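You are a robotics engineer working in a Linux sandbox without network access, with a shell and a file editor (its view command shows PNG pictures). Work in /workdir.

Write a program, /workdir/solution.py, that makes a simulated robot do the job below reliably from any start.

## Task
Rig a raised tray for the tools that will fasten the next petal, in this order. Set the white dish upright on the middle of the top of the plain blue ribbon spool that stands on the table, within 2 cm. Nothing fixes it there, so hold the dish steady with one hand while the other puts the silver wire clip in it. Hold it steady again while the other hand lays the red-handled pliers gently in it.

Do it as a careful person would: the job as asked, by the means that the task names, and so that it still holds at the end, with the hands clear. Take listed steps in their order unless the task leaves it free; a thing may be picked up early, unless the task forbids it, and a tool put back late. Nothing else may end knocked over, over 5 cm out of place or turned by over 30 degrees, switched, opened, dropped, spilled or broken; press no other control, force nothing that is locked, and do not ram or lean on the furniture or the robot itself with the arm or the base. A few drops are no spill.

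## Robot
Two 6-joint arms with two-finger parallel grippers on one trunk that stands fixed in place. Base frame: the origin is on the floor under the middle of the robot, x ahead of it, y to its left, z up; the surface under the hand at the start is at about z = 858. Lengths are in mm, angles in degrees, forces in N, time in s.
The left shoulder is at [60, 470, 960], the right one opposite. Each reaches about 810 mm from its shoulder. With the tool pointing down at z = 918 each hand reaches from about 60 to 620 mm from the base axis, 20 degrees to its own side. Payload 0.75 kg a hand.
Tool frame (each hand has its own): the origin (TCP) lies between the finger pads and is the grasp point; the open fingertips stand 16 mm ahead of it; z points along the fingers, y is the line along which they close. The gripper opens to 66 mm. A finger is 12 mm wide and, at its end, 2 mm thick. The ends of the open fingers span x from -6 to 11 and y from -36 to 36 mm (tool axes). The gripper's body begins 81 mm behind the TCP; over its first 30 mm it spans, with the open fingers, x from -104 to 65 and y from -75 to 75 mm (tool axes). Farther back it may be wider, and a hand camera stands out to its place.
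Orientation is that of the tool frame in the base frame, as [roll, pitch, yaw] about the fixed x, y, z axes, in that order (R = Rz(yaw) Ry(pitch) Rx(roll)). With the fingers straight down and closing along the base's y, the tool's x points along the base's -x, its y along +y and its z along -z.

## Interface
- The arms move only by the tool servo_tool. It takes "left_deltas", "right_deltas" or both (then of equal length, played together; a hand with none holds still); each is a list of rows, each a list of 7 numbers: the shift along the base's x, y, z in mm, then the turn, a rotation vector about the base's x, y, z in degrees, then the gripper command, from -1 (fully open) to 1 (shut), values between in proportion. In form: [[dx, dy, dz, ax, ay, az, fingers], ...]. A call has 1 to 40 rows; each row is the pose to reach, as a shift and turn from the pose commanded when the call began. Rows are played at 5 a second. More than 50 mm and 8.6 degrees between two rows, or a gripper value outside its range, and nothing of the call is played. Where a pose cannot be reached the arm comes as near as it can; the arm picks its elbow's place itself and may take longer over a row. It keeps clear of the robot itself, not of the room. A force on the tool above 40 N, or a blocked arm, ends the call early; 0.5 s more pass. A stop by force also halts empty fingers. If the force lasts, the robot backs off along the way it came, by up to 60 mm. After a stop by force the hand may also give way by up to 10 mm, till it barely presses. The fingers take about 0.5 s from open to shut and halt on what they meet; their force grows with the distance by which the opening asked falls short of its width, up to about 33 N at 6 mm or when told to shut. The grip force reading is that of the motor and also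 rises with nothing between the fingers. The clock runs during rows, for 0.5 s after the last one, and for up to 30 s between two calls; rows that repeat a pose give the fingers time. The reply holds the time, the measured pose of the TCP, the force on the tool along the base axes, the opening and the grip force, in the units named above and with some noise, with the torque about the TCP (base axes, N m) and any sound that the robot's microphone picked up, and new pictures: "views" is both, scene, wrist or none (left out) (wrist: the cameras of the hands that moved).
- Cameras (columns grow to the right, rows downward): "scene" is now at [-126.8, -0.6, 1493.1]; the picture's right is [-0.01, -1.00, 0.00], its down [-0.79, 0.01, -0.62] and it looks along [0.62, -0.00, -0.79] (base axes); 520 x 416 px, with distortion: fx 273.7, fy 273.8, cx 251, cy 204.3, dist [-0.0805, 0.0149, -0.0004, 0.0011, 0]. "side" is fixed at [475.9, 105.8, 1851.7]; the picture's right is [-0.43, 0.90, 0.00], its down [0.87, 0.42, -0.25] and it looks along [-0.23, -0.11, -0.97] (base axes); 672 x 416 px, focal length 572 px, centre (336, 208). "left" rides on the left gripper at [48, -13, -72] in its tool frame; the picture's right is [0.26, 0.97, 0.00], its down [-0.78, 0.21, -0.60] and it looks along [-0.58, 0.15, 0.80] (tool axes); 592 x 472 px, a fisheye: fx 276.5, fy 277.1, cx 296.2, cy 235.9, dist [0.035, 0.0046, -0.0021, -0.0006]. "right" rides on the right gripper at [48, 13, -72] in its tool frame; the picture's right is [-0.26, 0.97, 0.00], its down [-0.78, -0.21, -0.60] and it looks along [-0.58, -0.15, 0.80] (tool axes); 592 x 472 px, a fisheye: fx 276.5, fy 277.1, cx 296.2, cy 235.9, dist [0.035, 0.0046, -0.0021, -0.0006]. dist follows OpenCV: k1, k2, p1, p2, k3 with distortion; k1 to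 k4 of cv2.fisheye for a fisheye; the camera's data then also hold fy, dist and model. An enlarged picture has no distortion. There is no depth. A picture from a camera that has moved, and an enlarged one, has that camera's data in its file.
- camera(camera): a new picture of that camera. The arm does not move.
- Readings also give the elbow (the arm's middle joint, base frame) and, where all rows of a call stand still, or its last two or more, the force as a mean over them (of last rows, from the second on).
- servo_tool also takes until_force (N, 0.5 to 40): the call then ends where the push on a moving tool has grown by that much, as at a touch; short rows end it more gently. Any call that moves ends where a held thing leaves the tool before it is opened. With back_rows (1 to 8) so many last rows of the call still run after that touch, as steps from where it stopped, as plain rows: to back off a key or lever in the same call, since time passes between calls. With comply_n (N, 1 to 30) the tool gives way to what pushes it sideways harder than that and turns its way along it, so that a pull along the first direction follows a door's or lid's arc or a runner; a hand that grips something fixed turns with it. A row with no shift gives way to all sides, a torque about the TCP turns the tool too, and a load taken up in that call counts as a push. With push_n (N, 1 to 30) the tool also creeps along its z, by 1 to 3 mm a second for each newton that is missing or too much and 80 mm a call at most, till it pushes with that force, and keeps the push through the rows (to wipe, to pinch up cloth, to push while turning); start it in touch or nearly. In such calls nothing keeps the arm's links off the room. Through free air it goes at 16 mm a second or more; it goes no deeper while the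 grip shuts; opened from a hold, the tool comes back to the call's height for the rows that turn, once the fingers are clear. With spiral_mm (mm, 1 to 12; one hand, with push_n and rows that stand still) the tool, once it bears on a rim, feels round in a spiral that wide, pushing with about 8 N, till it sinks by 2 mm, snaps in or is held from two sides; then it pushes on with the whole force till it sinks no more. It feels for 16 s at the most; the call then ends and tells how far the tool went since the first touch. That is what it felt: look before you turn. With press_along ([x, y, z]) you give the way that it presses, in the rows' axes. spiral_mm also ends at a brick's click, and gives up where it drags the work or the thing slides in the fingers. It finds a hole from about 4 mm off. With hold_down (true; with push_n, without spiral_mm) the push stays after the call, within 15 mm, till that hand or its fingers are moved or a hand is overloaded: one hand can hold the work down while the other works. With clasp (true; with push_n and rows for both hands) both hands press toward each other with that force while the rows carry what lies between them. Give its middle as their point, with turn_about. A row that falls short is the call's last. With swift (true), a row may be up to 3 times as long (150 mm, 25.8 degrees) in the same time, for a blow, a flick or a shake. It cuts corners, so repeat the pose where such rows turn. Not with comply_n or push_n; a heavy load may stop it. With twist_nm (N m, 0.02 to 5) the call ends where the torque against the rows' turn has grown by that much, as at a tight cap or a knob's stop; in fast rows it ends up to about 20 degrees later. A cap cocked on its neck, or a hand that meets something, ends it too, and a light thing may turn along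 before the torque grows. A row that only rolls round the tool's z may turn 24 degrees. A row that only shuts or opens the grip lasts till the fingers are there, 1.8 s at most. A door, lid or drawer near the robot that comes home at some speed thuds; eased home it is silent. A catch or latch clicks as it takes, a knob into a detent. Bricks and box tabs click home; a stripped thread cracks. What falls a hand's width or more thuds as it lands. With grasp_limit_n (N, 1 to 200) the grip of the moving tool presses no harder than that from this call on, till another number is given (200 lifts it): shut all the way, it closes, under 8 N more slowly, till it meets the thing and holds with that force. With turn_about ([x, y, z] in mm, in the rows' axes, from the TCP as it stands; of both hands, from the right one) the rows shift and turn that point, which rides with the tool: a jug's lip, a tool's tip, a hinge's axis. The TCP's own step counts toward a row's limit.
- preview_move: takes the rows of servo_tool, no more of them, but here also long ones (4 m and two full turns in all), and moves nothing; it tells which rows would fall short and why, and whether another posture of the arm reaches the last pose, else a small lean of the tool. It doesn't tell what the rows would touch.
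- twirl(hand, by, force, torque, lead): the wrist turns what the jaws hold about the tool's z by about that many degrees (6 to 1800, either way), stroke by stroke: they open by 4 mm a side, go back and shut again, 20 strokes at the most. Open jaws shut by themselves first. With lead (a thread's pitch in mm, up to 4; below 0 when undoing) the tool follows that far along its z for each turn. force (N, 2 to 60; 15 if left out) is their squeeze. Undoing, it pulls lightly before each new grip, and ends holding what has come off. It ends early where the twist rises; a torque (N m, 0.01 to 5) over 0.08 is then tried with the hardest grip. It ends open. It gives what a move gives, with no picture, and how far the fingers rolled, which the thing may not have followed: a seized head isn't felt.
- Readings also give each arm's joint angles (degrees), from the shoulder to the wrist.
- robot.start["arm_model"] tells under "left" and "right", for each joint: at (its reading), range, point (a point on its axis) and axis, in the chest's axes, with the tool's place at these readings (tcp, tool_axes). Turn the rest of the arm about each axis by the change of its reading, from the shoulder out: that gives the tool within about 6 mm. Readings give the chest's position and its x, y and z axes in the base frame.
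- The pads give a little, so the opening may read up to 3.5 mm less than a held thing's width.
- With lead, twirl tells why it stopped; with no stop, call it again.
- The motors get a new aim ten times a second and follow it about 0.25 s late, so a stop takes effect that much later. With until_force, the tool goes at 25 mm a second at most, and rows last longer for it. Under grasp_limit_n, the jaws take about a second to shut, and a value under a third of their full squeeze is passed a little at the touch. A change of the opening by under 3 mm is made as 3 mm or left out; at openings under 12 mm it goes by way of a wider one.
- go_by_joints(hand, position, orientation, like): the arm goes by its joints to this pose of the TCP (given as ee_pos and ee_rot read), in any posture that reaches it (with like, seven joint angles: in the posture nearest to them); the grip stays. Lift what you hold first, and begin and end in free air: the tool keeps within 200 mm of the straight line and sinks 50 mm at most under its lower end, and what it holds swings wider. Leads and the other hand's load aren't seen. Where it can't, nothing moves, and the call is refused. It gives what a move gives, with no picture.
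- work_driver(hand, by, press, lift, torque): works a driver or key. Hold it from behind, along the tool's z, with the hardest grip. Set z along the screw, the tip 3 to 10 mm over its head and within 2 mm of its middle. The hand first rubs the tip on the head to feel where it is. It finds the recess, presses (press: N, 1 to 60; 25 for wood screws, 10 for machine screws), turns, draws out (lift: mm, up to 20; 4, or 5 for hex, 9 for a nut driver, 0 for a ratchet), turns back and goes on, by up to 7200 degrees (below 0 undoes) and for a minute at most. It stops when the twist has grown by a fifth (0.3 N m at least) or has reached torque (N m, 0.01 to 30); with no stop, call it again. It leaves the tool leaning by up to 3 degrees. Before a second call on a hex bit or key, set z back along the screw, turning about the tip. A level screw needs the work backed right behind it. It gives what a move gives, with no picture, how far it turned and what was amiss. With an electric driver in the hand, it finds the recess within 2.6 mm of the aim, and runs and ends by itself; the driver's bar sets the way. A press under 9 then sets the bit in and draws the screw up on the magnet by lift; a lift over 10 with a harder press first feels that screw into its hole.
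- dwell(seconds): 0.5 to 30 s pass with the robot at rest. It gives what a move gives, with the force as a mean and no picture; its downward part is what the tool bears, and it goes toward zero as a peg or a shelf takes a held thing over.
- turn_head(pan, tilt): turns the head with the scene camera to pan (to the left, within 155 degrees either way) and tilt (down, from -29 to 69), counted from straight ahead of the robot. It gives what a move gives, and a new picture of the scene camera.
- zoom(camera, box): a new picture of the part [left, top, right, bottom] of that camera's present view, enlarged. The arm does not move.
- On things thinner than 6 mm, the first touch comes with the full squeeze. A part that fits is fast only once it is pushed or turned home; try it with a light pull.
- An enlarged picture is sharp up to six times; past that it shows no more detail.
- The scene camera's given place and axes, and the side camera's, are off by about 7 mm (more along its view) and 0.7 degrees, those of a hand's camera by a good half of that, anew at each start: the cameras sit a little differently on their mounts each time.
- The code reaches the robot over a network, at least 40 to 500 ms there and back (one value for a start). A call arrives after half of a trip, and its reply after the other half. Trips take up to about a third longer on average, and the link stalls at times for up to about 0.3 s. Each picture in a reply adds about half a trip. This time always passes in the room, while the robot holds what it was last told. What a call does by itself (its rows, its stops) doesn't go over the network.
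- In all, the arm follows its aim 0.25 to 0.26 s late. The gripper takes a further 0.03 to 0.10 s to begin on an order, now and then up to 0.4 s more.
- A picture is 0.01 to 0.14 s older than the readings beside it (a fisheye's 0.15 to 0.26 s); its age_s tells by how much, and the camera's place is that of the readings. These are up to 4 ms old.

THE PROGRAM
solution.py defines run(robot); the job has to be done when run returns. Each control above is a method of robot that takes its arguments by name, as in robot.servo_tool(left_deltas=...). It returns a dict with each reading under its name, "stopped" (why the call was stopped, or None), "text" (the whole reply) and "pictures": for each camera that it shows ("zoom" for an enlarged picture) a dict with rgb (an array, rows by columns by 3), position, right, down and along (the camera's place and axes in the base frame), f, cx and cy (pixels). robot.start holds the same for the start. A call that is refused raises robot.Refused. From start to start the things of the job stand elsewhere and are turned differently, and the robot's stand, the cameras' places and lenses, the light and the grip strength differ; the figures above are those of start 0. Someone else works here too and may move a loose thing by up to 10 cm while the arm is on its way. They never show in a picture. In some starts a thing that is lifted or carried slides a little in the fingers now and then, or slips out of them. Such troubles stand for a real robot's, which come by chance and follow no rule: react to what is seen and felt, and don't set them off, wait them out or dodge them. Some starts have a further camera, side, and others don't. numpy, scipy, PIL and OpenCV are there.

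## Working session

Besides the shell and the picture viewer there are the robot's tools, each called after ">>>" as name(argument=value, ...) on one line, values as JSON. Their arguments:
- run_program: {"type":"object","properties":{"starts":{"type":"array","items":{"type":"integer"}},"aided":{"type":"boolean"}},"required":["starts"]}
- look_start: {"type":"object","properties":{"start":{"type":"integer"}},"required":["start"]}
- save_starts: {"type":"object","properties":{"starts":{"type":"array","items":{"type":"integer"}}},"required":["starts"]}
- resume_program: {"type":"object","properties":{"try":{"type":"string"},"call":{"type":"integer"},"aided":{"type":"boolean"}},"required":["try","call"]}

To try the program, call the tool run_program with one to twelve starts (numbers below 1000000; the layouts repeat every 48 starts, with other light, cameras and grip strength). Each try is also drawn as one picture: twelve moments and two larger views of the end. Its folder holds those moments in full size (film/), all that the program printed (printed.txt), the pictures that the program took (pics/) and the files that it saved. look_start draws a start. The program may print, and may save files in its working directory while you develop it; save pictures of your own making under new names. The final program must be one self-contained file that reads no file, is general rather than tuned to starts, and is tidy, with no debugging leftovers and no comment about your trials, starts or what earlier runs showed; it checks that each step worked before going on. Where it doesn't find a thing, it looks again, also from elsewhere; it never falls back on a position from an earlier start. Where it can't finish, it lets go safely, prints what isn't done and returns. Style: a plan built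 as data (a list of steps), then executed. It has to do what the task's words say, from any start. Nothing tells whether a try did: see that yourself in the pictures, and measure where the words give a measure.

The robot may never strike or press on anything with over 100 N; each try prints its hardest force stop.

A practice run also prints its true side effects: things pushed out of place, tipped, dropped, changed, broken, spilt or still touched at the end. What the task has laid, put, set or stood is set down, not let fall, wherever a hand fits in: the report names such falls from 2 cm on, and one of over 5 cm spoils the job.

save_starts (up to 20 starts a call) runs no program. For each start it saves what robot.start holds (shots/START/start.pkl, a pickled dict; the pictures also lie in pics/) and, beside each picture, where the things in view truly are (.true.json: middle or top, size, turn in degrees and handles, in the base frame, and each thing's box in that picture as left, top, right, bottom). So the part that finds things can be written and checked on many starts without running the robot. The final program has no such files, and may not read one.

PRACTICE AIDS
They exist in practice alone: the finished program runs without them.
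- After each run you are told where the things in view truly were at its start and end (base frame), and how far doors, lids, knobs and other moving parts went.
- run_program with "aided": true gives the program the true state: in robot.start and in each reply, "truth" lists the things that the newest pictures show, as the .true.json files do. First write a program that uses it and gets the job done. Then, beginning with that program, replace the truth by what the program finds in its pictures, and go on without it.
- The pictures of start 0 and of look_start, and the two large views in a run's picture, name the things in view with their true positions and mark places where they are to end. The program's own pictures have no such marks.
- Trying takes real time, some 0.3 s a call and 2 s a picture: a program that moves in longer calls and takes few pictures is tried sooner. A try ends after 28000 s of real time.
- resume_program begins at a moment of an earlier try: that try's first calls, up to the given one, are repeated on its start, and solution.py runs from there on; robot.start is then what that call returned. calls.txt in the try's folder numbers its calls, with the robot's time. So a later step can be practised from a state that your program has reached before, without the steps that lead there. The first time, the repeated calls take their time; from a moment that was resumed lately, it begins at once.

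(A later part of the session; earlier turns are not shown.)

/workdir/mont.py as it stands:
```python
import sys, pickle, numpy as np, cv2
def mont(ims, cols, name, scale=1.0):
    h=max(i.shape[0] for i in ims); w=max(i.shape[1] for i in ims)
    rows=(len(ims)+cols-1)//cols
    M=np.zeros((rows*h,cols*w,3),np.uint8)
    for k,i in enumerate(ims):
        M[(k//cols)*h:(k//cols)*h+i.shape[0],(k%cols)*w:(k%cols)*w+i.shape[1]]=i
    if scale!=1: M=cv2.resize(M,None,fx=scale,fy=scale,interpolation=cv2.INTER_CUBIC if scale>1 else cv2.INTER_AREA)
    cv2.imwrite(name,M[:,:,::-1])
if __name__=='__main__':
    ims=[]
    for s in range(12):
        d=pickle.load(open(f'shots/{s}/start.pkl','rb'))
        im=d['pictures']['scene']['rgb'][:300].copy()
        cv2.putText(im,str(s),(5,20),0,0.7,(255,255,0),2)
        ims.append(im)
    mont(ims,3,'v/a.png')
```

```bash
cd /workdir && cat src/70_room.py src/dev_common.py; cat build.sh ed.py an23.py
```

```text
# ----------------------------------------------------------------------------
# The room: where things are, and ways between them
# ----------------------------------------------------------------------------
ROOM_WANTED = np.array([18.0, 28.0, 35.0, 0.0])  # to the table, to spool and dish, to the other arm, to the reach's end
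HEAD_LOOKS = (  # pan, tilt, and the middles of the close-ups
    (0.0, 50.0, [(405.0, y) for y in (-290.0, 0.0, 290.0)]),
    (18.0, 44.0, [(x, y) for x in (300.0, 520.0) for y in (120.0, 380.0)]),
    (-18.0, 44.0, [(x, y) for x in (300.0, 520.0) for y in (-120.0, -380.0)]))
HAND_LOOKS = ((330.0, 280.0), (500.0, 280.0), (500.0, 100.0), (350.0, 60.0))  # of the left hand; the right mirrors them


def pillar_points(foot, radius, height):
    ring = heading(np.arange(0.0, 360.0, 15.0)) * radius
    return foot.apply(np.vstack([ring + UP * z for z in np.linspace(0.0, height, 3)]))


def bare_spots(views):
    """Places on the table with nothing in sight within a tool's length."""
    plane = Map(views, upright(WORK_MIDDLE), WORK_HALF, 3.0)
    ground = cv2.medianBlur(np.clip(plane.rgb, 0, 255).astype(np.uint8), 41).astype(np.float32)
    odd = np.abs(plane.rgb - ground).mean(-1) > 0.35 * (ground.mean(-1) + 25.0)
    odd &= cv2.dilate(redness(plane.rgb), np.ones((31, 31), np.uint8)) < 0.6
    disc = cv2.getStructuringElement(cv2.MORPH_ELLIPSE, (51, 51))
    bare = cv2.filter2D((plane.seen & ~odd).astype(np.float32), -1, disc / disc.sum(), borderType=cv2.BORDER_CONSTANT) > 0.97
    return plane.points[::14, ::14][bare[::14, ::14]]


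class Room:
    """What is known of the things, the head that looks for them, and safe ways for the arms."""

    def __init__(self, link, arms):
        self.link, self.arms = link, arms
        self.spool = self.dish = None
        self.head_picture = None
        self.head_shift = np.zeros(3)
        self.overview = []

    @property
    def stacked(self):
        return self.dish is not None and self.dish.p[2] > TABLE + SPOOL_HEIGHT / 2

    def hulls(self):
        """Points around the spool and the dish, as far as they are known."""
        things = ((self.spool, SPOOL_RADIUS, SPOOL_HEIGHT), (self.dish, DISH_RADIUS, DISH_HEIGHT))
        return [pillar_points(foot, radius + 4.0, height + 3.0) for foot, radius, height in things if foot]

    def aim_head(self, pan, tilt):
        self.head_picture = self.link.call("turn_head", pan=pan, tilt=tilt)["pictures"]["scene"]

    def close_up(self, point, half):
        """An enlarged view of the head's camera, `half` mm to each side of a point."""
        wide = View(self.head_picture, upright(self.head_shift))
        size = half / wide.pixel_size(point) * np.array([1.0, 0.8])
        middle = np.clip(wide.project(point), size, wide.free.shape[::-1] - size)
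        box = [int(edge) for edge in np.r_[middle - size, middle + size]]
        view = View(self.link.call("zoom", camera="scene", box=box)["pictures"]["zoom"], upright(self.head_shift))
        for arm in self.arms:
            view.hide(arm.shape() + [0, 0, 0, 8.0])
        return view

    def head_look(self, pan, tilt, middles):
        self.aim_head(pan, tilt)
        return [self.close_up(on_table(middle).p, 195.0) for middle in middles]

    def vantages(self):
        """Views of the table: first the head's overview, then from elsewhere."""
        yield self.overview
        for look in HEAD_LOOKS[1:]:
            views = self.head_look(*look)
            self.aim_head(*HEAD_LOOKS[0][:2])
            yield views
        for arm in self.arms:
            for x, y in HAND_LOOKS:
                middle = np.array([x, y * arm.side, TABLE + 165.0])
                away = azimuth(middle - arm.shoulder)
                self.travel(arm, raised(arm, Pose(middle, tool_axes(away, 10.0, away + 180.0)), 0.0))
                yield [arm.look()]
            self.travel(arm, rest_pose(arm))

    def search(self, name, find):
        """Look for a thing from one vantage after the other."""
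        for views in self.vantages():
            found = find(views)
            if found is not None:
                self.withdraw()
                return found
        raise Trouble(f"there is no sign of the {name}")

    def level_head(self, view, spool):
        """Slide the head's camera along its line of sight till the spool that it sees stands on the table."""
        ray = spool.p - view.pose.p
        shift = ray * (TABLE - spool.p[2]) / ray[2]
        self.head_shift = self.head_shift + shift
        for other in self.overview:
            other.pose = other.pose.shifted(shift)
        return on_table(spool.p + shift)

    def spot_spool(self):
        """Look closely for the bare spool near where it was. Returns whether it is there."""
        view = self.close_up(self.spool.p + UP * SPOOL_HEIGHT / 2, 150.0)
        spool = find_bare_spool([view], self.spool, 170.0)
        if spool is not None:
            self.spool = on_table(onto_level(view, spool.p, TABLE))
        return spool is not None

    def spot_stack(self):
        """Look for the dish on top of the spool. Returns whether it is there."""
        top = self.spool.shifted(UP * SPOOL_HEIGHT)
        view = self.close_up(top.p, 115.0)
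        dish = follow_dish(view, top, 10.0, 2.0, 0.65)
        if dish is None:
            dish = find_dish(self.overview, top, 170.0)
            if dish is None:
                return False
            view = self.close_up(dish.p, 115.0)
            dish = fit_outline(view, dish, dish_outline)[0]
        if abs(dish.p[2] - top.p[2]) > 16.0:
            return False
        middle = onto_level(view, dish.apply(UP * DISH_HEIGHT), top.p[2] + DISH_HEIGHT)
        spool = follow_spool_under(view, dish, on_table(middle), 14.0)
        if spool is None:
            return False
        self.spool = on_table(onto_level(view, spool.apply(UP * SPOOL_HEIGHT / 2), TABLE + SPOOL_HEIGHT / 2))
        self.dish = Pose(middle - dish.R[:, 2] * DISH_HEIGHT, dish.R if dish.tilt > 8.0 else np.eye(3))
        return True

    def survey(self):
        """Clear the head's view and find the spool and the dish."""
        self.withdraw()
        self.overview = self.head_look(*HEAD_LOOKS[0])
        if self.spool is not None and self.spot_stack():
            return
        whole = upright(WORK_MIDDLE), WORK_HALF + SPOOL_HEIGHT
        spool = find_bare_spool(self.overview, *whole)
        if spool is not None and self.spool is None:
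            self.spool = self.level_head(most_central(self.overview, spool.p), spool)
        else:
            self.spool = on_table((spool or self.search("spool", lambda views: find_bare_spool(views, *whole))).p)
        self.dish = None
        hulls = self.hulls()
        dish = self.search("dish", lambda views: find_dish([view.without(hulls) for view in views], *whole))
        self.dish = on_table(dish.p)

    def find_on_table(self, tool, views):
        """A tool that lies on the table, or None. The pliers' steel is not to be taken for the clip."""
        whole = upright(WORK_MIDDLE), WORK_HALF
        views = [view.without(self.hulls()) for view in views]
        pliers = find_pliers(views, *whole)
        if tool is PLIERS:
            return pliers
        hulls = [pliers.apply(list(product((-95.0, PLIERS_NOSE + 8.0), (-24.0, 24.0), (-8.0, 8.0))))] if pliers else []
        return find_clip([view.without(hulls) for view in views], *whole)

    def gap_to_things(self, balls):
        return min(gap_to_spool(balls, self.spool) if self.spool else np.inf,
                   gap_to_dish(balls, self.dish) if self.dish else np.inf)

    def margins(self, arm, pose, other):
        balls = arm.shape(pose)
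        return np.array([gap_to_table(balls), self.gap_to_things(balls), gap_between(balls, other), arm.ease(pose)])

    def routes(self, arm, goal):
        """Lists of stops on the way to a goal, the lowest and shortest first."""
        def at_least(pose, height):
            rise = TABLE + height - lowest(arm.shape(pose))
            return raised(arm, pose, rise) if rise > 3.0 else pose

        start = arm.pose
        first, last = arm.unfold(start), arm.unfold(goal)
        floor = lowest(arm.shape(start))
        yield [goal]
        for height in (45.0, 95.0, 130.0, 165.0, 210.0):
            for share in (0.8, 0.65, 0.5, 0.35, 0.2) if arm.load and floor < TABLE + 60.0 else ():
                climb = arm.fold(first + share * (last - first))
                climb = climb.shifted(UP * (floor - lowest(arm.shape(climb))))
                yield [climb, at_least(climb, height), at_least(goal, height), goal]
            yield [at_least(start, height), at_least(goal, height), goal]
        start, over = at_least(start, 150.0), at_least(goal, 150.0)
        for share in (0.35, 0.7):
            yield [start, start.shifted(share * (over.p - start.p)), over, goal]
            yield [start, over.shifted(share * (start.p - over.p)), over, goal]
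        yield [start, rest_pose(arm), over, goal]

    def travel(self, arm, goal):
        """Take an arm to a pose, clear of the table, the things and the other arm."""
        other = arm.other.shape()
        needed = np.min([ROOM_WANTED, self.margins(arm, arm.pose, other), self.margins(arm, goal, other)], 0) - 3.0
        best, least = None, 10.0
        for stops in self.routes(arm, goal):
            legs = [(a, b) for a, b in zip([arm.pose] + stops, stops) if np.abs(a.way_to(b)).max() > 2.0]
            poses = [pose for leg in legs for pose in arm.path(*leg, 30.0)] + [goal]
            shortfall = np.max([needed - self.margins(arm, pose, other) for pose in poses])
            if shortfall < least - 1.0:
                best, least = legs, shortfall
            if least <= 1.0:
                break
        if best is None:
            raise Trouble(f"the {arm.name} arm finds no clear way")
        for _, stop in best:
            arm.move(stop, 18.0 if arm.load else 28.0)

    def waiting_place(self, arm, goal, keep_off):
        """Where a hand can wait with its load, low over the table, with the wrist as at its goal and clear of some balls."""
        def merit(pose):
            margins = np.r_[self.margins(arm, pose, keep_off), min(map(arm.ease, arm.path(pose, goal, 90.0)))]
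            way = level_distance(arm.pose.p, pose.p) + 1.5 * level_distance(pose.p, goal.p) + 4.0 * pose.p[2]
            turning = np.linalg.norm((arm.unfold(pose) - arm.unfold(goal))[3:])
            return comfort(margins, np.array([18.0, 32.0, 50.0, 20.0, 10.0])).sum() - way / 300.0 - (turning / 40.0) ** 2

        places = []
        for toward, distance, height in product(AZIMUTHS[::2], (120.0, 170.0, 230.0), (32.0, 130.0)):
            point = goal.p + heading(toward) * distance
            if np.all(np.abs(point - WORK_MIDDLE)[:2] < WORK_HALF - 40.0):
                swing = azimuth(point - arm.shoulder) - azimuth(goal.p - arm.shoulder)
                spot = Pose(point, turn(UP * swing) @ goal.R)
                places.append(raised(arm, spot, TABLE + height - lowest(arm.shape(spot))))
        return max(places, key=merit)

    def withdraw(self):
        """Both arms to their places of rest, the one farther from the spool first."""
        middle = self.spool.p if self.spool else WORK_MIDDLE
        for arm in sorted(self.arms, key=lambda arm: -np.linalg.norm(arm.pose.p - middle)):
            if np.linalg.norm(arm.pose.p - rest_pose(arm).p) > 25.0:
                self.travel(arm, rest_pose(arm))




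# ---- development instrumentation ----
import pickle, time, traceback
np.set_printoptions(linewidth=200,suppress=True,precision=1)
_out=open('dev.txt','w'); _L=[None]; _N=[0]; LOG=[]; CALLS=[]; ZOOMS=[]; _T={}
def say(*a):
    print('%3d %5.0f'%(_N[0],_L[0].readings.get('time_s',0) if _L[0] else 0),*a,file=_out); _out.flush()
NAMES={'sprinkle dish':'dish','spare plain ribbon spool':'spool','wire clip':'clip','needle nose pliers':'pliers'}
def fmt(x):
    if isinstance(x,Move) and x.arm and x.grip is None: return f'Move({x.merit:.1f} {x.arm.name} {[float(v) for v in x.pinch]})'
    if isinstance(x,Move): return 'None' if x.arm is None else f'Move({x.merit:.1f} {x.arm.name} z={x.grip.R[:,2].round(2).tolist()} f{int(x.grip.R[0,0]>0)} goal={fmt(x.goal)} {x.pinch and [float(v) for v in x.pinch]})'
    if isinstance(x,Pose): return f'<{x.p} y{x.yaw:.0f} t{x.tilt:.1f}>'
    if isinstance(x,Arm): return x.name
    if isinstance(x,Tool): return x.name
    if isinstance(x,tuple): return '('+', '.join(fmt(v) for v in x)+')'
    if isinstance(x,(float,np.floating)): return f'{x:.2f}'
    if isinstance(x,(View,list)) or callable(x): return '.'
    return str(x)
_call=Link.call
def call(self,control,**k):
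    _L[0]=self; _N[0]+=1
    r=_call(self,control,**k)
    if control=='servo_tool': CALLS.append((_N[0],k,{a:b for a,b in r.items() if a not in ('pictures','truth','text')},dict(_T)))
    if r.get('stopped'): say('STOPPED',r['stopped'],[r.get(k) for k in ('left_ft_force','right_ft_force')])
    for t in r.get('truth') or []:
        n=NAMES.get(t['name'])
        if n:
            v=(tuple(t['centre']),t['yaw'],t['tilt'])
            if _T.get(n)!=v: _T[n]=v; say('      TRUE',n,*v)
    if 'sound' in r.get('text','').lower() or 'thud' in r.get('text','').lower(): say('SOUND',[l for l in r['text'].split('\n') if 'sound' in l.lower() or 'thud' in l.lower()])
    if _F[0] is not None and control=='servo_tool': a=_F[0]; _F[1].append((a.pose.p.copy(),a.reading('ft_force')[2]))
    return r
Link.call=call
_F=[None,[]]
_feel=Arm.touch_down
def feel(self,limit,**k):
    _F[0]=self; _F[1]=[(self.pose.p.copy(),self.reading('ft_force')[2])]
    try: r=_feel(self,limit,**k)
    finally:
        _F[0]=None; p0=_F[1][0][0]
        say('    feel',self.name,'lim %.1f'%limit,'drift',(self.pose.p-p0)[:2],' '.join('%.1f/%.0f'%(p0[2]-p[2],f) for p,f in _F[1]))
    say('    ->',r); return r
Arm.touch_down=feel
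_move=Arm.move
def move(self,goal,stride):
    d=self.pose.way_to(goal); _move(self,goal,stride); e=goal.way_to(self.pose)
    say('    move',self.name,'by %.0f/%.0f'%(np.linalg.norm(d[:3]),np.linalg.norm(d[3:])),'to',goal.p,'err',e[:3],'%.1f'%np.linalg.norm(e[3:]),'ease %.0f slack %.0f'%(self.ease(goal),self.slack(self.pose)),'w',self.opening)
Arm.move=move
_corr=Arm.correct
def corr(self,seen,true,swing=0.):
    _corr(self,seen,true,swing); say('    correct',self.name,'seen-true',seen.p-true.p,'tilt %.1f'%seen.tilt,'now',self.true_shift,turn_vector(self.true_turn))
Arm.correct=corr
_look=Arm.look
def look(self):
    v=_look(self); LOG.append((_N[0],self.name,tuple(v.pose),np.packbits(v.free>0),tuple(self.pose),self.opening)); say('    look',self.name,fmt(self.pose),'w',self.opening); return v
Arm.look=look
def _wrap(owner,name,enter=False,args=False):
    f=getattr(owner,name) if not isinstance(owner,dict) else owner[name]
    def g(*a,**k):
        if enter: say('>',name,*[fmt(x) for x in a[1:]],*[fmt(x) for x in k.values()])
        t=time.time(); r=f(*a,**k)
        if not enter or r is not None: say('   ',name,*([fmt(x) for x in a[1:]] if args else []),'=',fmt(r),'(%.1fs)'%(time.time()-t) if time.time()-t>2 else '')
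        return r
    if isinstance(owner,dict): owner[name]=g
    else: setattr(owner,name,g)
    return f,g
_sub={}
for n in 'finger_offset follow_dish find_bare_spool find_dish follow_spool_under fit_pliers find_clip shows_clip_in shows_pliers_in plan_dish plan_slide'.split(): f,g=_wrap(globals(),n); _sub[f]=g
_fo=fit_outline
def fit_outline(*a,**k):
    r=_fo(*a,**k); say('      outline',fmt(r)); return r
_bm=matches
def matches(plane,image,cover,*a):
    r=_bm(plane,image,cover,*a); say('      match',*[fmt(x)+('/%.2f'%clip_likeness(plane,image,x[0]) if cover is wire_cover else '') for x in r[:3]]); return r
_cu=Room.close_up
def close_up(self,*a):
    v=_cu(self,*a); ZOOMS.append((_N[0],tuple(v.pose),np.packbits(v.free>0),dict(_T))); return v
Room.close_up=close_up
_st=Job.sight_tool
def sight_tool(self,arm,tool):
    r=_st(self,arm,tool); say('    sight',fmt(self.lying),'shift',arm.true_shift,'miss',(self.lying.inverse()@arm.pose).way_to(self.move.grip),r); return r
Job.sight_tool=sight_tool
_shut=Arm.shut
def shut(self):
    p=self.pose; _shut(self); say('    shut',self.name,self.opening,'moved',p.way_to(self.pose)[:3],'force',self.reading('ft_force'))
Arm.shut=shut
_dih=Job.dish_in_hand
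def dih(self,arm,view):
    _dih(self,arm,view); p=self.move.pinch; fr=upright([0,0,0],p.toward); rel=fr.inverse()@self.move.grip@arm.load.pose@fr
    say('    inhand',[float(v) for v in p],'centre',rel.apply([0,0,33])-[0,0,33],'tilt',turn_between(UP,rel.R[:,2])[:2])
Job.dish_in_hand=dih
for n in ('direct','detour'): _wrap(ToolPlanner,n)
for n in 'gauge_hands centre_dish gauge_at_dish take_dish set_dish hold_dish release_dish choose_way take_tool lay_tool put_down let_go_safely pinch_dish'.split(): f,g=_wrap(Job,n,True); _sub[f]=g
_sv=Room.survey
def survey(self):
    say('> survey'); _sv(self); say('  spool',fmt(self.spool),'dish',fmt(self.dish),'off %.1f'%level_distance(self.spool.p,self.dish.p),'head',self.head_shift)
Room.survey=survey
for st in PLAN:
    st.steps[:]=[partial(_sub[s.func],**s.keywords) if isinstance(s,partial) else _sub.get(s,s) for s in st.steps]
_print=print
def print(*a,**k):
    _print(*a,**k)
    if 'file' not in k: say('PRINT',*a)
_run=run
def run(robot):
    try: _run(robot)
    except Exception: say(traceback.format_exc()); _print(traceback.format_exc()[-300:])
    finally: pickle.dump(dict(looks=LOG,calls=CALLS,zooms=ZOOMS),open('log.pkl','wb'))
#!/bin/bash
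cd /workdir
if [ "$1" = final ]; then cat src/[1-9]*.py > solution.py; else cat src/[1-9]*.py src/dev_common.py $1 > solution.py; fi
python3 -c "compile(open('solution.py').read(),'s','exec')" && wc -l solution.py
def edit(f,pairs):
    s=open(f).read()
    for a,b in pairs:
        assert s.count(a)==1,(f,a,s.count(a))
        s=s.replace(a,b)
    open(f,'w').write(s)
def between(f,a,b,new):
    s=open(f).read(); i=s.index(a); j=s.index(b,i) if b else len(s)
    open(f,'w').write(s[:i]+new+s[j:])
"""Ribbon check at every look under the carried dish."""
from dev import *
import re
def P(line):
    m=re.search(r'<\[(.*?)\] y(\S+)',line); return upright(np.array(m[1].split(),float))
def wall_colours(view,pose,zs):
    facing=azimuth(pose.inverse().apply(view.pose.p))+np.arange(-45.,46.,9.)
    return [colours_on(view,pose,heading(facing)*(SPOOL_RADIUS-2.)+UP*z) for z in zs]
for f in sorted(sum([glob.glob('runs/'+a+'*') for a in sys.argv[1:]],[])):
    txt=open(f+'/dev.txt').read().split('\n'); L={l[0]:l for l in looks(f)}
    for i,l in enumerate(txt):
        if 'follow_spool_under' in l and int(l.split()[0]) in L:
            n=int(l.split()[0]); v=L[n][2]
            d=[x for x in txt[:i] if 'follow_dish =' in x][-1]
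            if 'None' in d: continue
            o=[x for x in txt[i-4:i] if 'outline' in x]; sp=P(l) if 'None' not in l else P(o[-1])
            dish=follow_dish(v,P(d),3.,3.) or P(d); v=v.without([dish_hull(dish)])
            cs=wall_colours(v,sp,(16,26,36,46))
            al=np.vstack(cs[:3])
            print(f[5:],n,'None' if 'None' in l else '    ','eye',sp.inverse().apply(v.pose.p).round(),[(len(c),round(float(blueness(c).mean()),2) if len(c) else 0) for c in cs],np.median(al,0).round() if len(al) else '', 'shares',[x.split()[-1][:-1] for x in o])
```

```bash
cd /workdir && cat src/50_arm.py
```

```text
# ----------------------------------------------------------------------------
# The arms
# ----------------------------------------------------------------------------
NO_BALLS = np.zeros((0, 4))
FINGER_BALLS = np.array([  # x, y beyond the half opening, z, radius
    (4, 2, 11, 6), (3, 5, 1, 9), (2, 8, -12, 12), (-6, 13, -28, 11), (10, 13, -28, 11),
    (-12, 16, -48, 13), (16, 16, -48, 13), (-8, 17, -66, 13), (9, 17, -66, 13)], float)
FINGER_EDGE = np.array([(16.6, 19.2, -22.3), (9.6, 0.1, 16.4), (-0.5, -0.2, 15.8), (-15.8, 4.1, -26.0)])
BODY_BALLS = np.array(
    [(0, y, -90, 23) for y in (-60, -40, -20, 0, 20, 40, 60)]
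    + [(-15, 0, -115, 32), (-55, 0, -125, 22), (0, 0, -152, 35), (0, 0, -192, 40)], float)
BLOCK_BALLS = np.array([(-90, -14, -120, 28), (-90, 14, -120, 28)], float)
FOREARM_RADIUS = 36.0
DRIVEN_JOINTS = [0, 1, 3, 4, 5, 6]
TOUCH_FORCE = 2.0
STRETCH_ROOM = 28.0  # an arm any straighter reads its elbow's friction as a great force
SAG = 0.04  # mm by which the tool sinks for each mm that it reaches out
FRICTION_LAG = np.array([0.14, 1.0, 0.42, 0.18, 0.2, 0.16])  # degrees by which a moving joint trails its command

Load = namedtuple("Load", "pose balls home")  # its pose in the tool's frame; the hand's pose when it was taken


def place_balls(pose, balls):
    return np.c_[pose.apply(balls[:, :3]), balls[:, 3]]


def gap_between(a, b):
    if not len(a) or not len(b):
        return np.inf
    return float((cdist(a[:, :3], b[:, :3]) - a[:, 3:] - b[:, 3]).min())


def gap_to_pillar(balls, middle, radius, top):
    out = np.hypot(balls[:, 0] - middle[0], balls[:, 1] - middle[1]) - radius
    over = balls[:, 2] - top
    distance = np.hypot(np.maximum(out, 0), np.maximum(over, 0)) + np.minimum(np.maximum(out, over), 0)
    return float((distance - balls[:, 3]).min())


def finger_offset(view, opening):
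    """How far the fingers seem to be from their place in a view whose camera is given in the tool's frame."""
    line = np.vstack([np.linspace(a, b, count)[1:-1] for a, b, count in zip(FINGER_EDGE, FINGER_EDGE[1:], (14, 8, 14))])
    runs = np.repeat(np.diff(FINGER_EDGE, axis=0), (12, 6, 12), axis=0)
    points, runs = (np.vstack([part * [1, -1, 1], part]) for part in (line + [0, opening / 2, 0], 0.01 * runs))
    outward = unit((view.project(points + runs) - view.project(points))[:, ::-1] * [1, -1])
    outward[len(line):] *= -1
    grid = np.array(list(product(np.arange(-10.0, 11.0), repeat=3)))
    offset = np.zeros(3)
    for cell, blur in ((1.3, 2.5), (0.25, 1.0)):
        slopes = np.dstack(np.gradient(cv2.GaussianBlur(brightness(view.rgb), (0, 0), blur))[::-1])
        tried = offset + cell * grid
        rises = np.sum(view.read(view.project(tried[:, None] + points), slopes)[0] * outward, -1)
        offset = tried[np.argmax(np.mean(rises / (np.abs(rises) + 0.12 / blur), 1))]
    return offset


class Arm:
    """One arm: its reach, its shape, and moves given as true poses of the tool."""

    def __init__(self, link, name):
        self.link, self.name = link, name
        model = link.robot.start["arm_model"][name]
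        shoulder, elbow, wrist = (np.array(model["point"][i], float) for i in (1, 3, 5))
        self.shoulder = shoulder + link.readings["chest position"]
        self.side = np.sign(self.shoulder[1])
        self.upper_arm = np.linalg.norm(elbow - shoulder)
        self.forearm = np.linalg.norm(wrist - elbow)
        self.wrist = np.array(model["tool_axes"]) @ (wrist - model["tcp"])
        chest = np.array(link.readings["chest position"], float)
        self.joint_zero, self.joint_axes, points = (
            np.array(model[key], float)[DRIVEN_JOINTS] for key in ("at", "axis", "point"))
        self.joint_points = points + chest
        self.tool_zero = Pose(chest + model["tcp"], Rotation.from_matrix(np.transpose(model["tool_axes"])).as_matrix())
        self.true_shift, self.true_turn = np.zeros(3), np.eye(3)
        self.camera_shift = np.zeros(3)
        self.aim = self.joints  # the joint angles that the motors are pulling toward
        self.grip = -1.0
        self.other = None
        self.gauged = False
        self.load = None  # what the fingers carry
        self.way_out = None  # where to draw back to from a tight place
        self.failures = []  # poses at which grasps have gone wrong

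    def reading(self, key):
        return self.link.readings[f"{self.name}_{key}"]

    @property
    def read_pose(self):
        axes = Rotation.from_euler("xyz", self.reading("ee_rot"), degrees=True).as_matrix()
        return Pose(np.array(self.reading("ee_pos"), float), axes)

    @property
    def pose(self):
        read = self.read_pose
        return Pose(read.p + self.true_shift, self.true_turn @ read.R)

    @property
    def opening(self):
        return float(self.reading("grip_width"))

    def as_read(self, pose):
        return Pose(pose.p - self.true_shift, self.true_turn.T @ pose.R)

    def correct(self, seen, true, swing=0.0):
        """Learn from a landmark that the hand's camera saw at `seen` and that is at `true`."""
        level = turn(UP * swing) @ turn(turn_between(seen.R[:, 2], true.R[:, 2]))
        pose = self.pose
        self.true_shift = self.true_shift + true.p + level @ (pose.p - seen.p) - pose.p
        self.true_turn = level @ self.true_turn

    def elbow(self, wrist):
        span = wrist - self.shoulder
        length = np.linalg.norm(span)
        along = (self.upper_arm ** 2 - self.forearm ** 2 + length ** 2) / (2 * length)
        rise = unit(UP - span * span[2] / length ** 2)
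        return self.shoulder + span / length * along + rise * np.sqrt(max(self.upper_arm ** 2 - along ** 2, 0.0))

    def balls(self, pose=None, opening=None):
        """Balls that cover fingers (first), gripper and forearm."""
        pose = self.pose if pose is None else pose
        finger = FINGER_BALLS + [0, (self.opening if opening is None else opening) / 2, 0, 0]
        camera = np.array([(55, -13 * self.side, -84, 14), (32, -13 * self.side, -88, 9)])
        hand = place_balls(pose, np.vstack([finger, finger * [1, -1, 1, 1], camera, BODY_BALLS, BLOCK_BALLS]))
        wrist = pose.apply(self.wrist)
        forearm = np.linspace(wrist, self.elbow(wrist), 8)[1:]
        return np.vstack([hand, np.c_[forearm, np.full(len(forearm), FOREARM_RADIUS)]])

    def shape(self, pose=None):
        """Balls that cover the arm and its load."""
        pose = self.pose if pose is None else pose
        carried = place_balls(pose @ self.load.pose, self.load.balls) if self.load else NO_BALLS
        return np.vstack([self.balls(pose), carried])

    def slack(self, pose):
        """By how much the arm is short of being stretched out."""
        return self.upper_arm + self.forearm - np.linalg.norm(self.as_read(pose).apply(self.wrist) - self.shoulder)

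    def wrist_angles(self, pose):
        """Pitch and roll of the wrist in a pose."""
        pose = self.as_read(pose)
        wrist = pose.apply(self.wrist)
        along = unit(wrist - self.elbow(wrist))
        hinge = np.cross(along, pose.R[:, 2])
        return np.degrees([np.arctan2(np.linalg.norm(hinge), along @ pose.R[:, 2]),
                           np.arctan2(-hinge @ pose.R[:, 0], hinge @ pose.R[:, 1])])

    def ease(self, pose):
        """How far a pose is from the limits of the arm, in mm or the like; below zero it is beyond them."""
        slack, (pitch, roll), pose = self.slack(pose), self.wrist_angles(pose), self.as_read(pose)
        wrist = pose.apply(self.wrist)
        forearm = np.c_[np.linspace(wrist, self.elbow(wrist), 12)[1:5], np.full(4, FOREARM_RADIUS)]
        return min(0.7 * (slack - 10.0), level_distance(wrist, self.shoulder) - 130.0,
                   2.0 * (122.0 - pitch), 2.0 * (pitch - 20.0), 2.0 * (163.0 - abs(roll)),
                   2.0 * gap_between(place_balls(pose, BLOCK_BALLS), forearm))

    def reluctance(self, pose):
        """Merit that a grasp loses for being like those that have gone wrong."""
        return sum(2.0 * np.exp(-np.sum((pose.way_to(failure) / np.repeat([40.0, 25.0], 3)) ** 2)) for failure in self.failures)

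    def unfold(self, pose):
        """A pose as wrist position, lean and yaw: numbers that can be blended without passing a joint's stop."""
        wrist = pose.apply(self.wrist)
        lean = turn_between(-UP, pose.R[:, 2])
        about = azimuth(wrist - self.shoulder) + self.wrist_angles(pose)[1]
        return np.r_[wrist, lean, about + wrap(azimuth(turn(-lean) @ -pose.R[:, 0]) - about)]

    def fold(self, numbers):
        axes = turn(numbers[3:6]) @ tool_axes(numbers[6])
        return Pose(numbers[:3] - axes @ self.wrist, axes)

    def path(self, start, goal, stride):
        """Poses from start to goal, at most about `stride` mm apart, closer at both ends."""
        a, b = self.unfold(start), self.unfold(goal)
        change = b - a
        length = max(np.linalg.norm(change[:3]) + 3.5 * np.linalg.norm(change[3:6]), 5.0 * np.linalg.norm(change[3:]))
        shares = 0.5 - 0.5 * np.cos(np.linspace(0.0, np.pi, int(1.6 * length / stride) + 3)[1:])
        return [self.fold(a + change * share) for share in shares]

    def forward(self, joints):
        """The tool's pose as it would be read at these joint angles, and its Jacobian per degree."""
        chain = Pose(np.zeros(3), np.eye(3))
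        axes, points = [], []
        for axis, point, swing in zip(self.joint_axes, self.joint_points,
                                      turn(self.joint_axes * (joints - self.joint_zero)[:, None])):
            axes.append(chain.R @ axis)
            points.append(chain.apply(point))
            chain = chain @ Pose(point - swing @ point, swing)
        tool = chain @ self.tool_zero
        return tool, np.c_[np.radians(np.cross(axes, tool.p - points)), axes].T

    def joints_at(self, pose, joints):
        """Joint angles near `joints` at which the tool is read at `pose`."""
        for _ in range(3):
            tool, jacobian = self.forward(joints)
            joints = joints + np.linalg.solve(jacobian.T @ jacobian + 1e-4 * np.eye(6), jacobian.T @ tool.way_to(pose))
        return joints

    @property
    def joints(self):
        return self.joints_at(self.read_pose, np.array(self.reading("joint angles"), float)[DRIVEN_JOINTS])

    @property
    def resting_lag(self):
        return np.clip(self.aim - self.joints, -FRICTION_LAG, FRICTION_LAG)

    def note_travel(self, travel, least):
        """Joints that have just travelled trail their aim by what friction holds back."""
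        self.aim = self.joints + np.where(np.abs(travel) > least, np.sign(travel) * FRICTION_LAG, self.resting_lag)

    def send(self, rows, **options):
        self.grip = rows[-1][-1]
        reply = self.link.call("servo_tool", **{f"{self.name}_deltas": rows}, **options)
        if reply["stopped"] or "hand out of reach" in reply["text"]:
            self.aim = self.joints
            why = reply["stopped"] or "at the end of its reach"
            raise (Strain if "force" in why else Trouble)(f"the {self.name} arm was {why}")

    def play(self, aims, grips=None):
        """Command these joint angles, row by row."""
        origin = self.forward(self.aim)[0]
        self.send([np.r_[origin.way_to(self.forward(aim)[0]), grip].tolist()
                   for aim, grip in zip(aims, grips or [self.grip] * len(aims))])
        self.aim = aims[-1]

    def glide(self, goal, stride):
        """Command the way to a pose, leading each joint by what its friction holds back."""
        joints, lag = self.joints, self.resting_lag
        turning_point, travel, aims = joints, np.zeros(6), []
        for pose in self.path(self.pose, goal, stride):
            outward = level_distance(pose.p, self.shoulder) - level_distance(self.pose.p, self.shoulder)
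            joints = self.joints_at(self.as_read(pose).shifted(UP * SAG * outward), joints)
            step = np.where(np.abs(joints - turning_point) > 0.08, joints - turning_point, 0.0)
            travel = np.where(step * travel < 0, step, travel + step)
            turning_point = turning_point + step
            lag = np.where(step != 0, np.sign(step) * FRICTION_LAG, lag)
            aims.append(joints + lag)
        for first in range(0, len(aims), 39):
            part = aims[first:first + 39]
            self.play(part + part[-1:])
        self.note_travel(travel, 0.8)

    def move(self, goal, stride):
        """Go to a pose through free air. A stretched arm may need several goes to bend."""
        for goes_left in range(3, -1, -1):
            try:
                return self.glide(goal, stride)
            except Strain:
                if not goes_left or self.slack(self.pose) > STRETCH_ROOM:
                    raise

    def settle(self, goal, within):
        """Work off what is left of the way to a pose."""
        for _ in range(2):
            error = self.pose.way_to(goal)
            if max(np.linalg.norm(error[:3]), np.linalg.norm(error[3:])) < within:
                break
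            self.move(goal, 8.0)

    def touch_down(self, limit):
        """Creep down till the tool bears lightly on something. Returns whether that happened within `limit` mm."""
        start, joints = self.pose, self.joints
        ahead = self.joints_at(self.as_read(start.shifted(-10.0 * UP)), joints) - joints
        for _ in range(12):
            height, force = self.pose.p[2], self.reading("ft_force")[2]
            self.send([[0.0] * 6 + [self.grip]] * 8, push_n=TOUCH_FORCE, press_along=[0.0, 0.0, -1.0])
            self.note_travel(ahead, 0.15)
            if start.p[2] - self.pose.p[2] > limit:
                break
            if height - self.pose.p[2] < 0.8 and self.reading("ft_force")[2] < force + 2.5:
                return True
        return False

    def lower(self, pose, rise, limit):
        """Come to `rise` mm over a pose and touch down from there."""
        over = pose.shifted(UP * rise)
        self.move(over, 5.0)
        self.settle(over, 5.0)
        if np.linalg.norm(self.pose.p - over.p) > 10.0:
            raise Trouble(f"the {self.name} hand does not get to its place")
        return self.touch_down(limit)

    def relax(self):
        """Tell the joints to stay where they are, so that the arm neither pushes nor creeps on."""
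        self.play([self.joints])

    def work_fingers(self, widths):
        """Ask for these openings, one row each, while the arm stands still."""
        grips = [float(np.clip(1.0 - 2.0 * width / FULL_OPENING, -1.0, 1.0)) for width in widths]
        self.play([self.aim] * len(grips), grips)

    def set_opening(self, width):
        if abs(width - self.opening) > 2.0:
            self.work_fingers([width] * 4)

    def shut(self):
        self.work_fingers([*np.arange(self.opening - 5.0, 0.0, -5.0)] + [0.0] * 5)

    def open_gently(self, width):
        self.relax()
        before = self.joints
        self.work_fingers([*np.arange(max(self.opening - 3.0, 12.0), width, 3.2)] + [width] * 3)
        self.note_travel(self.joints - before, 0.25)

    def gauge_camera(self, hands, views):
        """Learn where the camera truly sits from views past the open fingers; returns the change, in the tool's frame."""
        blend = copy(views[-1])
        blend.rgb, blend.pose = np.mean([view.rgb for view in views], 0), hands[-1].inverse() @ blend.pose
        change = -finger_offset(blend, self.opening)
        self.camera_shift = self.camera_shift + change
        return change

    def look(self):
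        """A picture of the hand's camera, without its dark corners, the fingers and the other arm."""
        picture = self.link.call("camera", camera=self.name)["pictures"][self.name]
        view = View(picture, self.pose @ upright(self.camera_shift) @ self.read_pose.inverse())
        view.hide(self.balls()[:2 * len(FINGER_BALLS)] + [0, 0, 0, 3.0])
        view.hide(self.other.balls() + [0, 0, 0, 4.0])
        rows, columns = np.indices(view.free.shape)
        view.free[np.hypot(columns - view.centre[0], rows - view.centre[1]) > 1.1 * view.focal[0]] = 0
        return view


class Link:
    """The robot and its newest readings."""

    def __init__(self, robot):
        self.robot = robot
        self.readings = dict(robot.start)

    def call(self, control, **arguments):
        try:
            reply = getattr(self.robot, control)(**arguments)
        except self.robot.Refused as refusal:
            raise Trouble(f"{control} was refused ({refusal})") from None
        self.readings.update(reply)
        return reply
```

```bash
cd /workdir && cat dev.py rep.py && python3 an23.py 021 020 2>&1 | cut -c1-220
```

```text
import pickle,json,glob,time,sys,os
TRACE=[]
for f in sorted(glob.glob('/workdir/src/[1-9]*.py')): exec(compile(open(f).read(),f,'exec'))
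np.set_printoptions(linewidth=200,suppress=True,precision=1)
from mont import mont
def lastrun(): return sorted(glob.glob('/workdir/runs/*'))[-1]
def u8(x,g=1.0): return (255*(np.clip(x,0,255)/255.)**g).astype(np.uint8)

def looks(folder):
    """(call, arm, view, hand pose, opening) of each hand look of a run"""
    log=pickle.load(open(folder+'/log.pkl','rb'))
    if isinstance(log,dict): log=log['looks']
    files=[f for f in sorted(glob.glob(folder+'/pics/*.png')) if ('_left' in f or '_right' in f) and '/000_' not in f]
    out=[]
    for (n,arm,vp,free,hp,w),f in zip(log,files):
        assert arm in f,(arm,f)
        d=json.load(open(f[:-4]+'.json')); d['rgb']=cv2.imread(f)[:,:,::-1].copy()
        d=fixpic(d)
        v=View(d); v.pose=Pose(*vp); v.free=(np.unpackbits(free)[:v.free.size].reshape(v.free.shape)*255).astype(np.uint8)
        out.append((n,arm,v,Pose(*hp),w))
    return out
def fixpic(d): return d

def zooms(folder):
    log=pickle.load(open(folder+'/log.pkl','rb'))['zooms']
    files=sorted(glob.glob(folder+'/pics/*_zoom.png')); out=[]
    for (n,vp,free,T),f in zip(log,files):
        d=json.load(open(f[:-4]+'.json')); d['rgb']=cv2.imread(f)[:,:,::-1].copy()
        v=View(d); v.pose=Pose(*vp); v.free=(np.unpackbits(free)[:v.free.size].reshape(v.free.shape)*255).astype(np.uint8)
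        out.append((n,v,T))
    return out
"""Compact report of run folders."""
import sys,re,glob,numpy as np
def rep(f):
    T={}; out=[]; last=None; t=0; ev=[]
    for l in open(f+'/dev.txt'):
        m=re.match(r' *(\d+) +(\d+) (.*)',l)
        if not m: out.append(l.rstrip()[:150]); continue
        n,t,x=int(m[1]),int(m[2]),m[3].strip()
        m=re.match(r'TRUE (\w+) \((.*)\) (\S+) (\S+)',x)
        if m: T[m[1]]=(np.array(eval(m[2])),float(m[3]),float(m[4])); continue
        if x.startswith('spool <'):
            off=re.search(r'off (\S+)',x)[1]
            tr=(T['dish'][0]-T['spool'][0])[:2] if 'dish' in T and 'spool' in T else ''
            ev.append(f'[{n}: off {off}'+(f' true {np.hypot(*tr):.0f}' if len(tr) else '')+']')
        elif x.startswith('> ') and x.split()[1] in ('take_dish','centre_dish','take_tool','put_down'): ev.append(x[2:].split('<')[0].strip())
        elif x.startswith('shut'): ev.append('w'+x.split()[2])
        elif x.startswith('-> False'): ev.append(f'NOTOUCH@{n}')
        elif x.startswith(('PRINT','STOPPED','SOUND')): ev.append(f'\n   {n} {x[:110]}\n  ')
        elif '= None' in x and x.startswith('follow'): ev.append(f'{x.split()[0]}:None@{n}')
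    print(f[5:],t,'s',' '.join(ev).rstrip()); 
    for o in out: print('  !',o)
for a in sys.argv[1:]:
    for f in sorted(glob.glob(f'runs/{a}*')): rep(f)
020_start19 34      eye [-51. -61. 193.] [(11, 0.79), (11, 0.81), (11, 0.81), (11, 0.68)] [38. 47. 89.] shares ['0.49', '0.49', '0.49']
020_start19 38      eye [-51. -63. 180.] [(11, 0.82), (11, 0.84), (11, 0.84), (10, 0.81)] [33. 40. 81.] shares ['0.46', '0.46']
020_start20 34      eye [-56. -61. 190.] [(11, 0.75), (11, 0.85), (11, 0.87), (11, 0.86)] [29. 33. 65.] shares ['0.51', '0.51', '0.51']
020_start20 36      eye [-56. -62. 186.] [(11, 0.79), (11, 0.88), (11, 0.9), (11, 0.88)] [28. 32. 65.] shares ['0.49', '0.48']
020_start24 34      eye [-46. -70. 198.] [(11, 0.6), (11, 0.68), (11, 0.69), (11, 0.6)] [29. 35. 65.] shares ['0.51', '0.51']
020_start24 38      eye [-44. -72. 189.] [(11, 0.62), (11, 0.69), (11, 0.74), (11, 0.66)] [30. 35. 66.] shares ['0.49', '0.50']
020_start25 34      eye [-56. -62. 195.] [(11, 0.83), (11, 0.92), (11, 0.9), (11, 0.91)] [23. 25. 51.] shares ['0.45', '0.46']
020_start25 37      eye [-56. -59. 185.] [(11, 0.86), (11, 0.89), (11, 0.88), (11, 0.85)] [22. 24. 49.] shares ['0.44', '0.42']
020_start26 44      eye [-40. -77. 189.] [(11, 0.87), (11, 0.91), (10, 0.98), (10, 0.97)] [29. 34. 70.] shares ['0.47', '0.48']
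020_start26 46      eye [-39. -77. 179.] [(11, 0.9), (11, 0.94), (10, 1.0), (10, 1.0)] [28. 32. 68.] shares ['0.48', '0.48']
020_start27 34      eye [-21. -71. 183.] [(11, 0.42), (11, 0.46), (11, 0.38), (11, 0.0)] [47. 54. 93.] shares ['0.32', '0.38']
020_start27 37      eye [-19. -74. 178.] [(11, 0.44), (11, 0.49), (11, 0.48), (10, 0.22)] [41. 47. 74.] shares ['0.41', '0.40']
020_start28 34      eye [-37. -68. 191.] [(11, 0.44), (11, 0.48), (11, 0.56), (11, 0.47)] [44. 40. 72.] shares ['0.38', '0.51']
020_start28 38      eye [-38. -72. 179.] [(11, 0.52), (11, 0.59), (11, 0.63), (11, 0.55)] [39. 38. 67.] shares ['0.48', '0.48']
020_start37 44      eye [-56. -50. 186.] [(11, 0.64), (11, 0.61), (11, 0.41), (11, 0.0)] [44. 50. 92.] shares ['0.20', '0.44']
020_start37 46      eye [-57. -52. 184.] [(11, 0.67), (11, 0.62), (11, 0.51), (11, 0.0)] [48. 52. 99.] shares ['0.37', '0.43']
021_start78 34      eye [-51. -60. 191.] [(11, 0.77), (11, 0.83), (11, 0.82), (11, 0.76)] [33. 40. 80.] shares ['0.48', '0.48']
021_start78 37      eye [-51. -59. 180.] [(11, 0.79), (11, 0.85), (11, 0.84), (10, 0.87)] [36. 44. 89.] shares ['0.45', '0.45']
021_start80 42      eye [-55. -48. 189.] [(11, 0.63), (11, 0.74), (11, 0.78), (11, 0.78)] [44. 49. 89.] shares ['0.39', '0.42', '0.42']
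021_start80 45      eye [-59. -46. 179.] [(11, 0.69), (11, 0.78), (11, 0.79), (11, 0.8)] [43. 47. 92.] shares ['0.42', '0.40']
021_start81 35      eye [-38. -70. 183.] [(11, 0.26), (11, 0.39), (11, 0.5), (10, 0.6)] [36. 36. 58.] shares ['0.32', '0.43', '0.36']
021_start81 37      eye [-35. -71. 184.] [(11, 0.23), (11, 0.38), (11, 0.47), (11, 0.51)] [40. 40. 61.] shares ['0.46', '0.45', '0.46']
021_start83 34 None eye [-11. -74. 195.] [(11, 0.16), (11, 0.23), (11, 0.22), (11, 0.0)] [37. 38. 57.] shares ['0.42', '0.34', '0.34']
021_start83 43 None eye [-11. -77. 197.] [(11, 0.15), (11, 0.23), (11, 0.26), (10, 0.01)] [37. 39. 51.] shares ['0.46', '0.36']
021_start83 52 None eye [-11. -77. 204.] [(11, 0.12), (11, 0.21), (11, 0.22), (11, 0.1)] [37. 37. 54.] shares ['0.45', '0.35', '0.37']
021_start84 34 None eye [-18. -69. 190.] [(11, 0.08), (11, 0.19), (10, 0.27), (9, 0.22)] [25. 22. 34.] shares ['0.38', '0.39', '0.36', '0.38']
021_start84 43 None eye [-16. -70. 191.] [(11, 0.07), (11, 0.2), (10, 0.26), (9, 0.19)] [27. 27. 36.] shares ['0.39', '0.39', '0.39', '0.39']
021_start84 52      eye [-18. -69. 189.] [(11, 0.07), (11, 0.21), (11, 0.27), (10, 0.23)] [31. 29. 46.] shares ['0.39', '0.39', '0.38', '0.39']
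021_start84 55      eye [-19. -72. 186.] [(11, 0.16), (11, 0.31), (11, 0.36), (10, 0.35)] [30. 30. 46.] shares ['0.41', '0.41']
021_start86 34      eye [-70. -55. 195.] [(11, 1.0), (11, 1.0), (11, 1.0), (10, 1.0)] [23. 30. 75.] shares ['0.38', '0.48']
021_start86 37      eye [-66. -55. 187.] [(11, 1.0), (11, 1.0), (11, 1.0), (10, 0.99)] [21. 28. 70.] shares ['0.49', '0.49']
021_start87 34      eye [-51. -57. 191.] [(11, 0.59), (11, 0.73), (11, 0.78), (10, 0.8)] [27. 30. 55.] shares ['0.43', '0.43', '0.43']
021_start87 37      eye [-50. -58. 185.] [(11, 0.64), (11, 0.75), (11, 0.78), (11, 0.72)] [26. 28. 54.] shares ['0.44', '0.45']
021_start89 34      eye [-64. -45. 192.] [(11, 0.69), (11, 0.82), (11, 0.83), (11, 0.82)] [28. 34. 72.] shares ['0.51', '0.50']
021_start89 38      eye [-67. -44. 180.] [(11, 0.76), (11, 0.85), (11, 0.84), (11, 0.83)] [25. 30. 66.] shares ['0.47', '0.46']
021_start90 34      eye [-44. -64. 190.] [(11, 0.85), (11, 0.91), (11, 0.86), (11, 0.72)] [37. 40. 73.] shares ['0.35', '0.49']
021_start90 38      eye [-49. -62. 179.] [(11, 0.88), (11, 0.93), (11, 0.93), (11, 0.79)] [36. 37. 74.] shares ['0.45', '0.45']
021_start92 34      eye [-35. -80. 188.] [(11, 0.7), (11, 0.73), (11, 0.77), (11, 0.75)] [36. 41. 81.] shares ['0.36', '0.56']
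021_start92 36      eye [-41. -77. 178.] [(11, 0.75), (11, 0.78), (11, 0.79), (11, 0.77)] [37. 45. 89.] shares ['0.47', '0.49']
021_start95 33      eye [-51. -62. 195.] [(11, 0.66), (11, 0.77), (11, 0.79), (10, 0.84)] [27. 31. 57.] shares ['0.39', '0.46', '0.46', '0.46']
021_start95 35      eye [-48. -64. 184.] [(11, 0.72), (11, 0.8), (10, 0.89), (10, 0.87)] [29. 31. 61.] shares ['0.44', '0.44']
```

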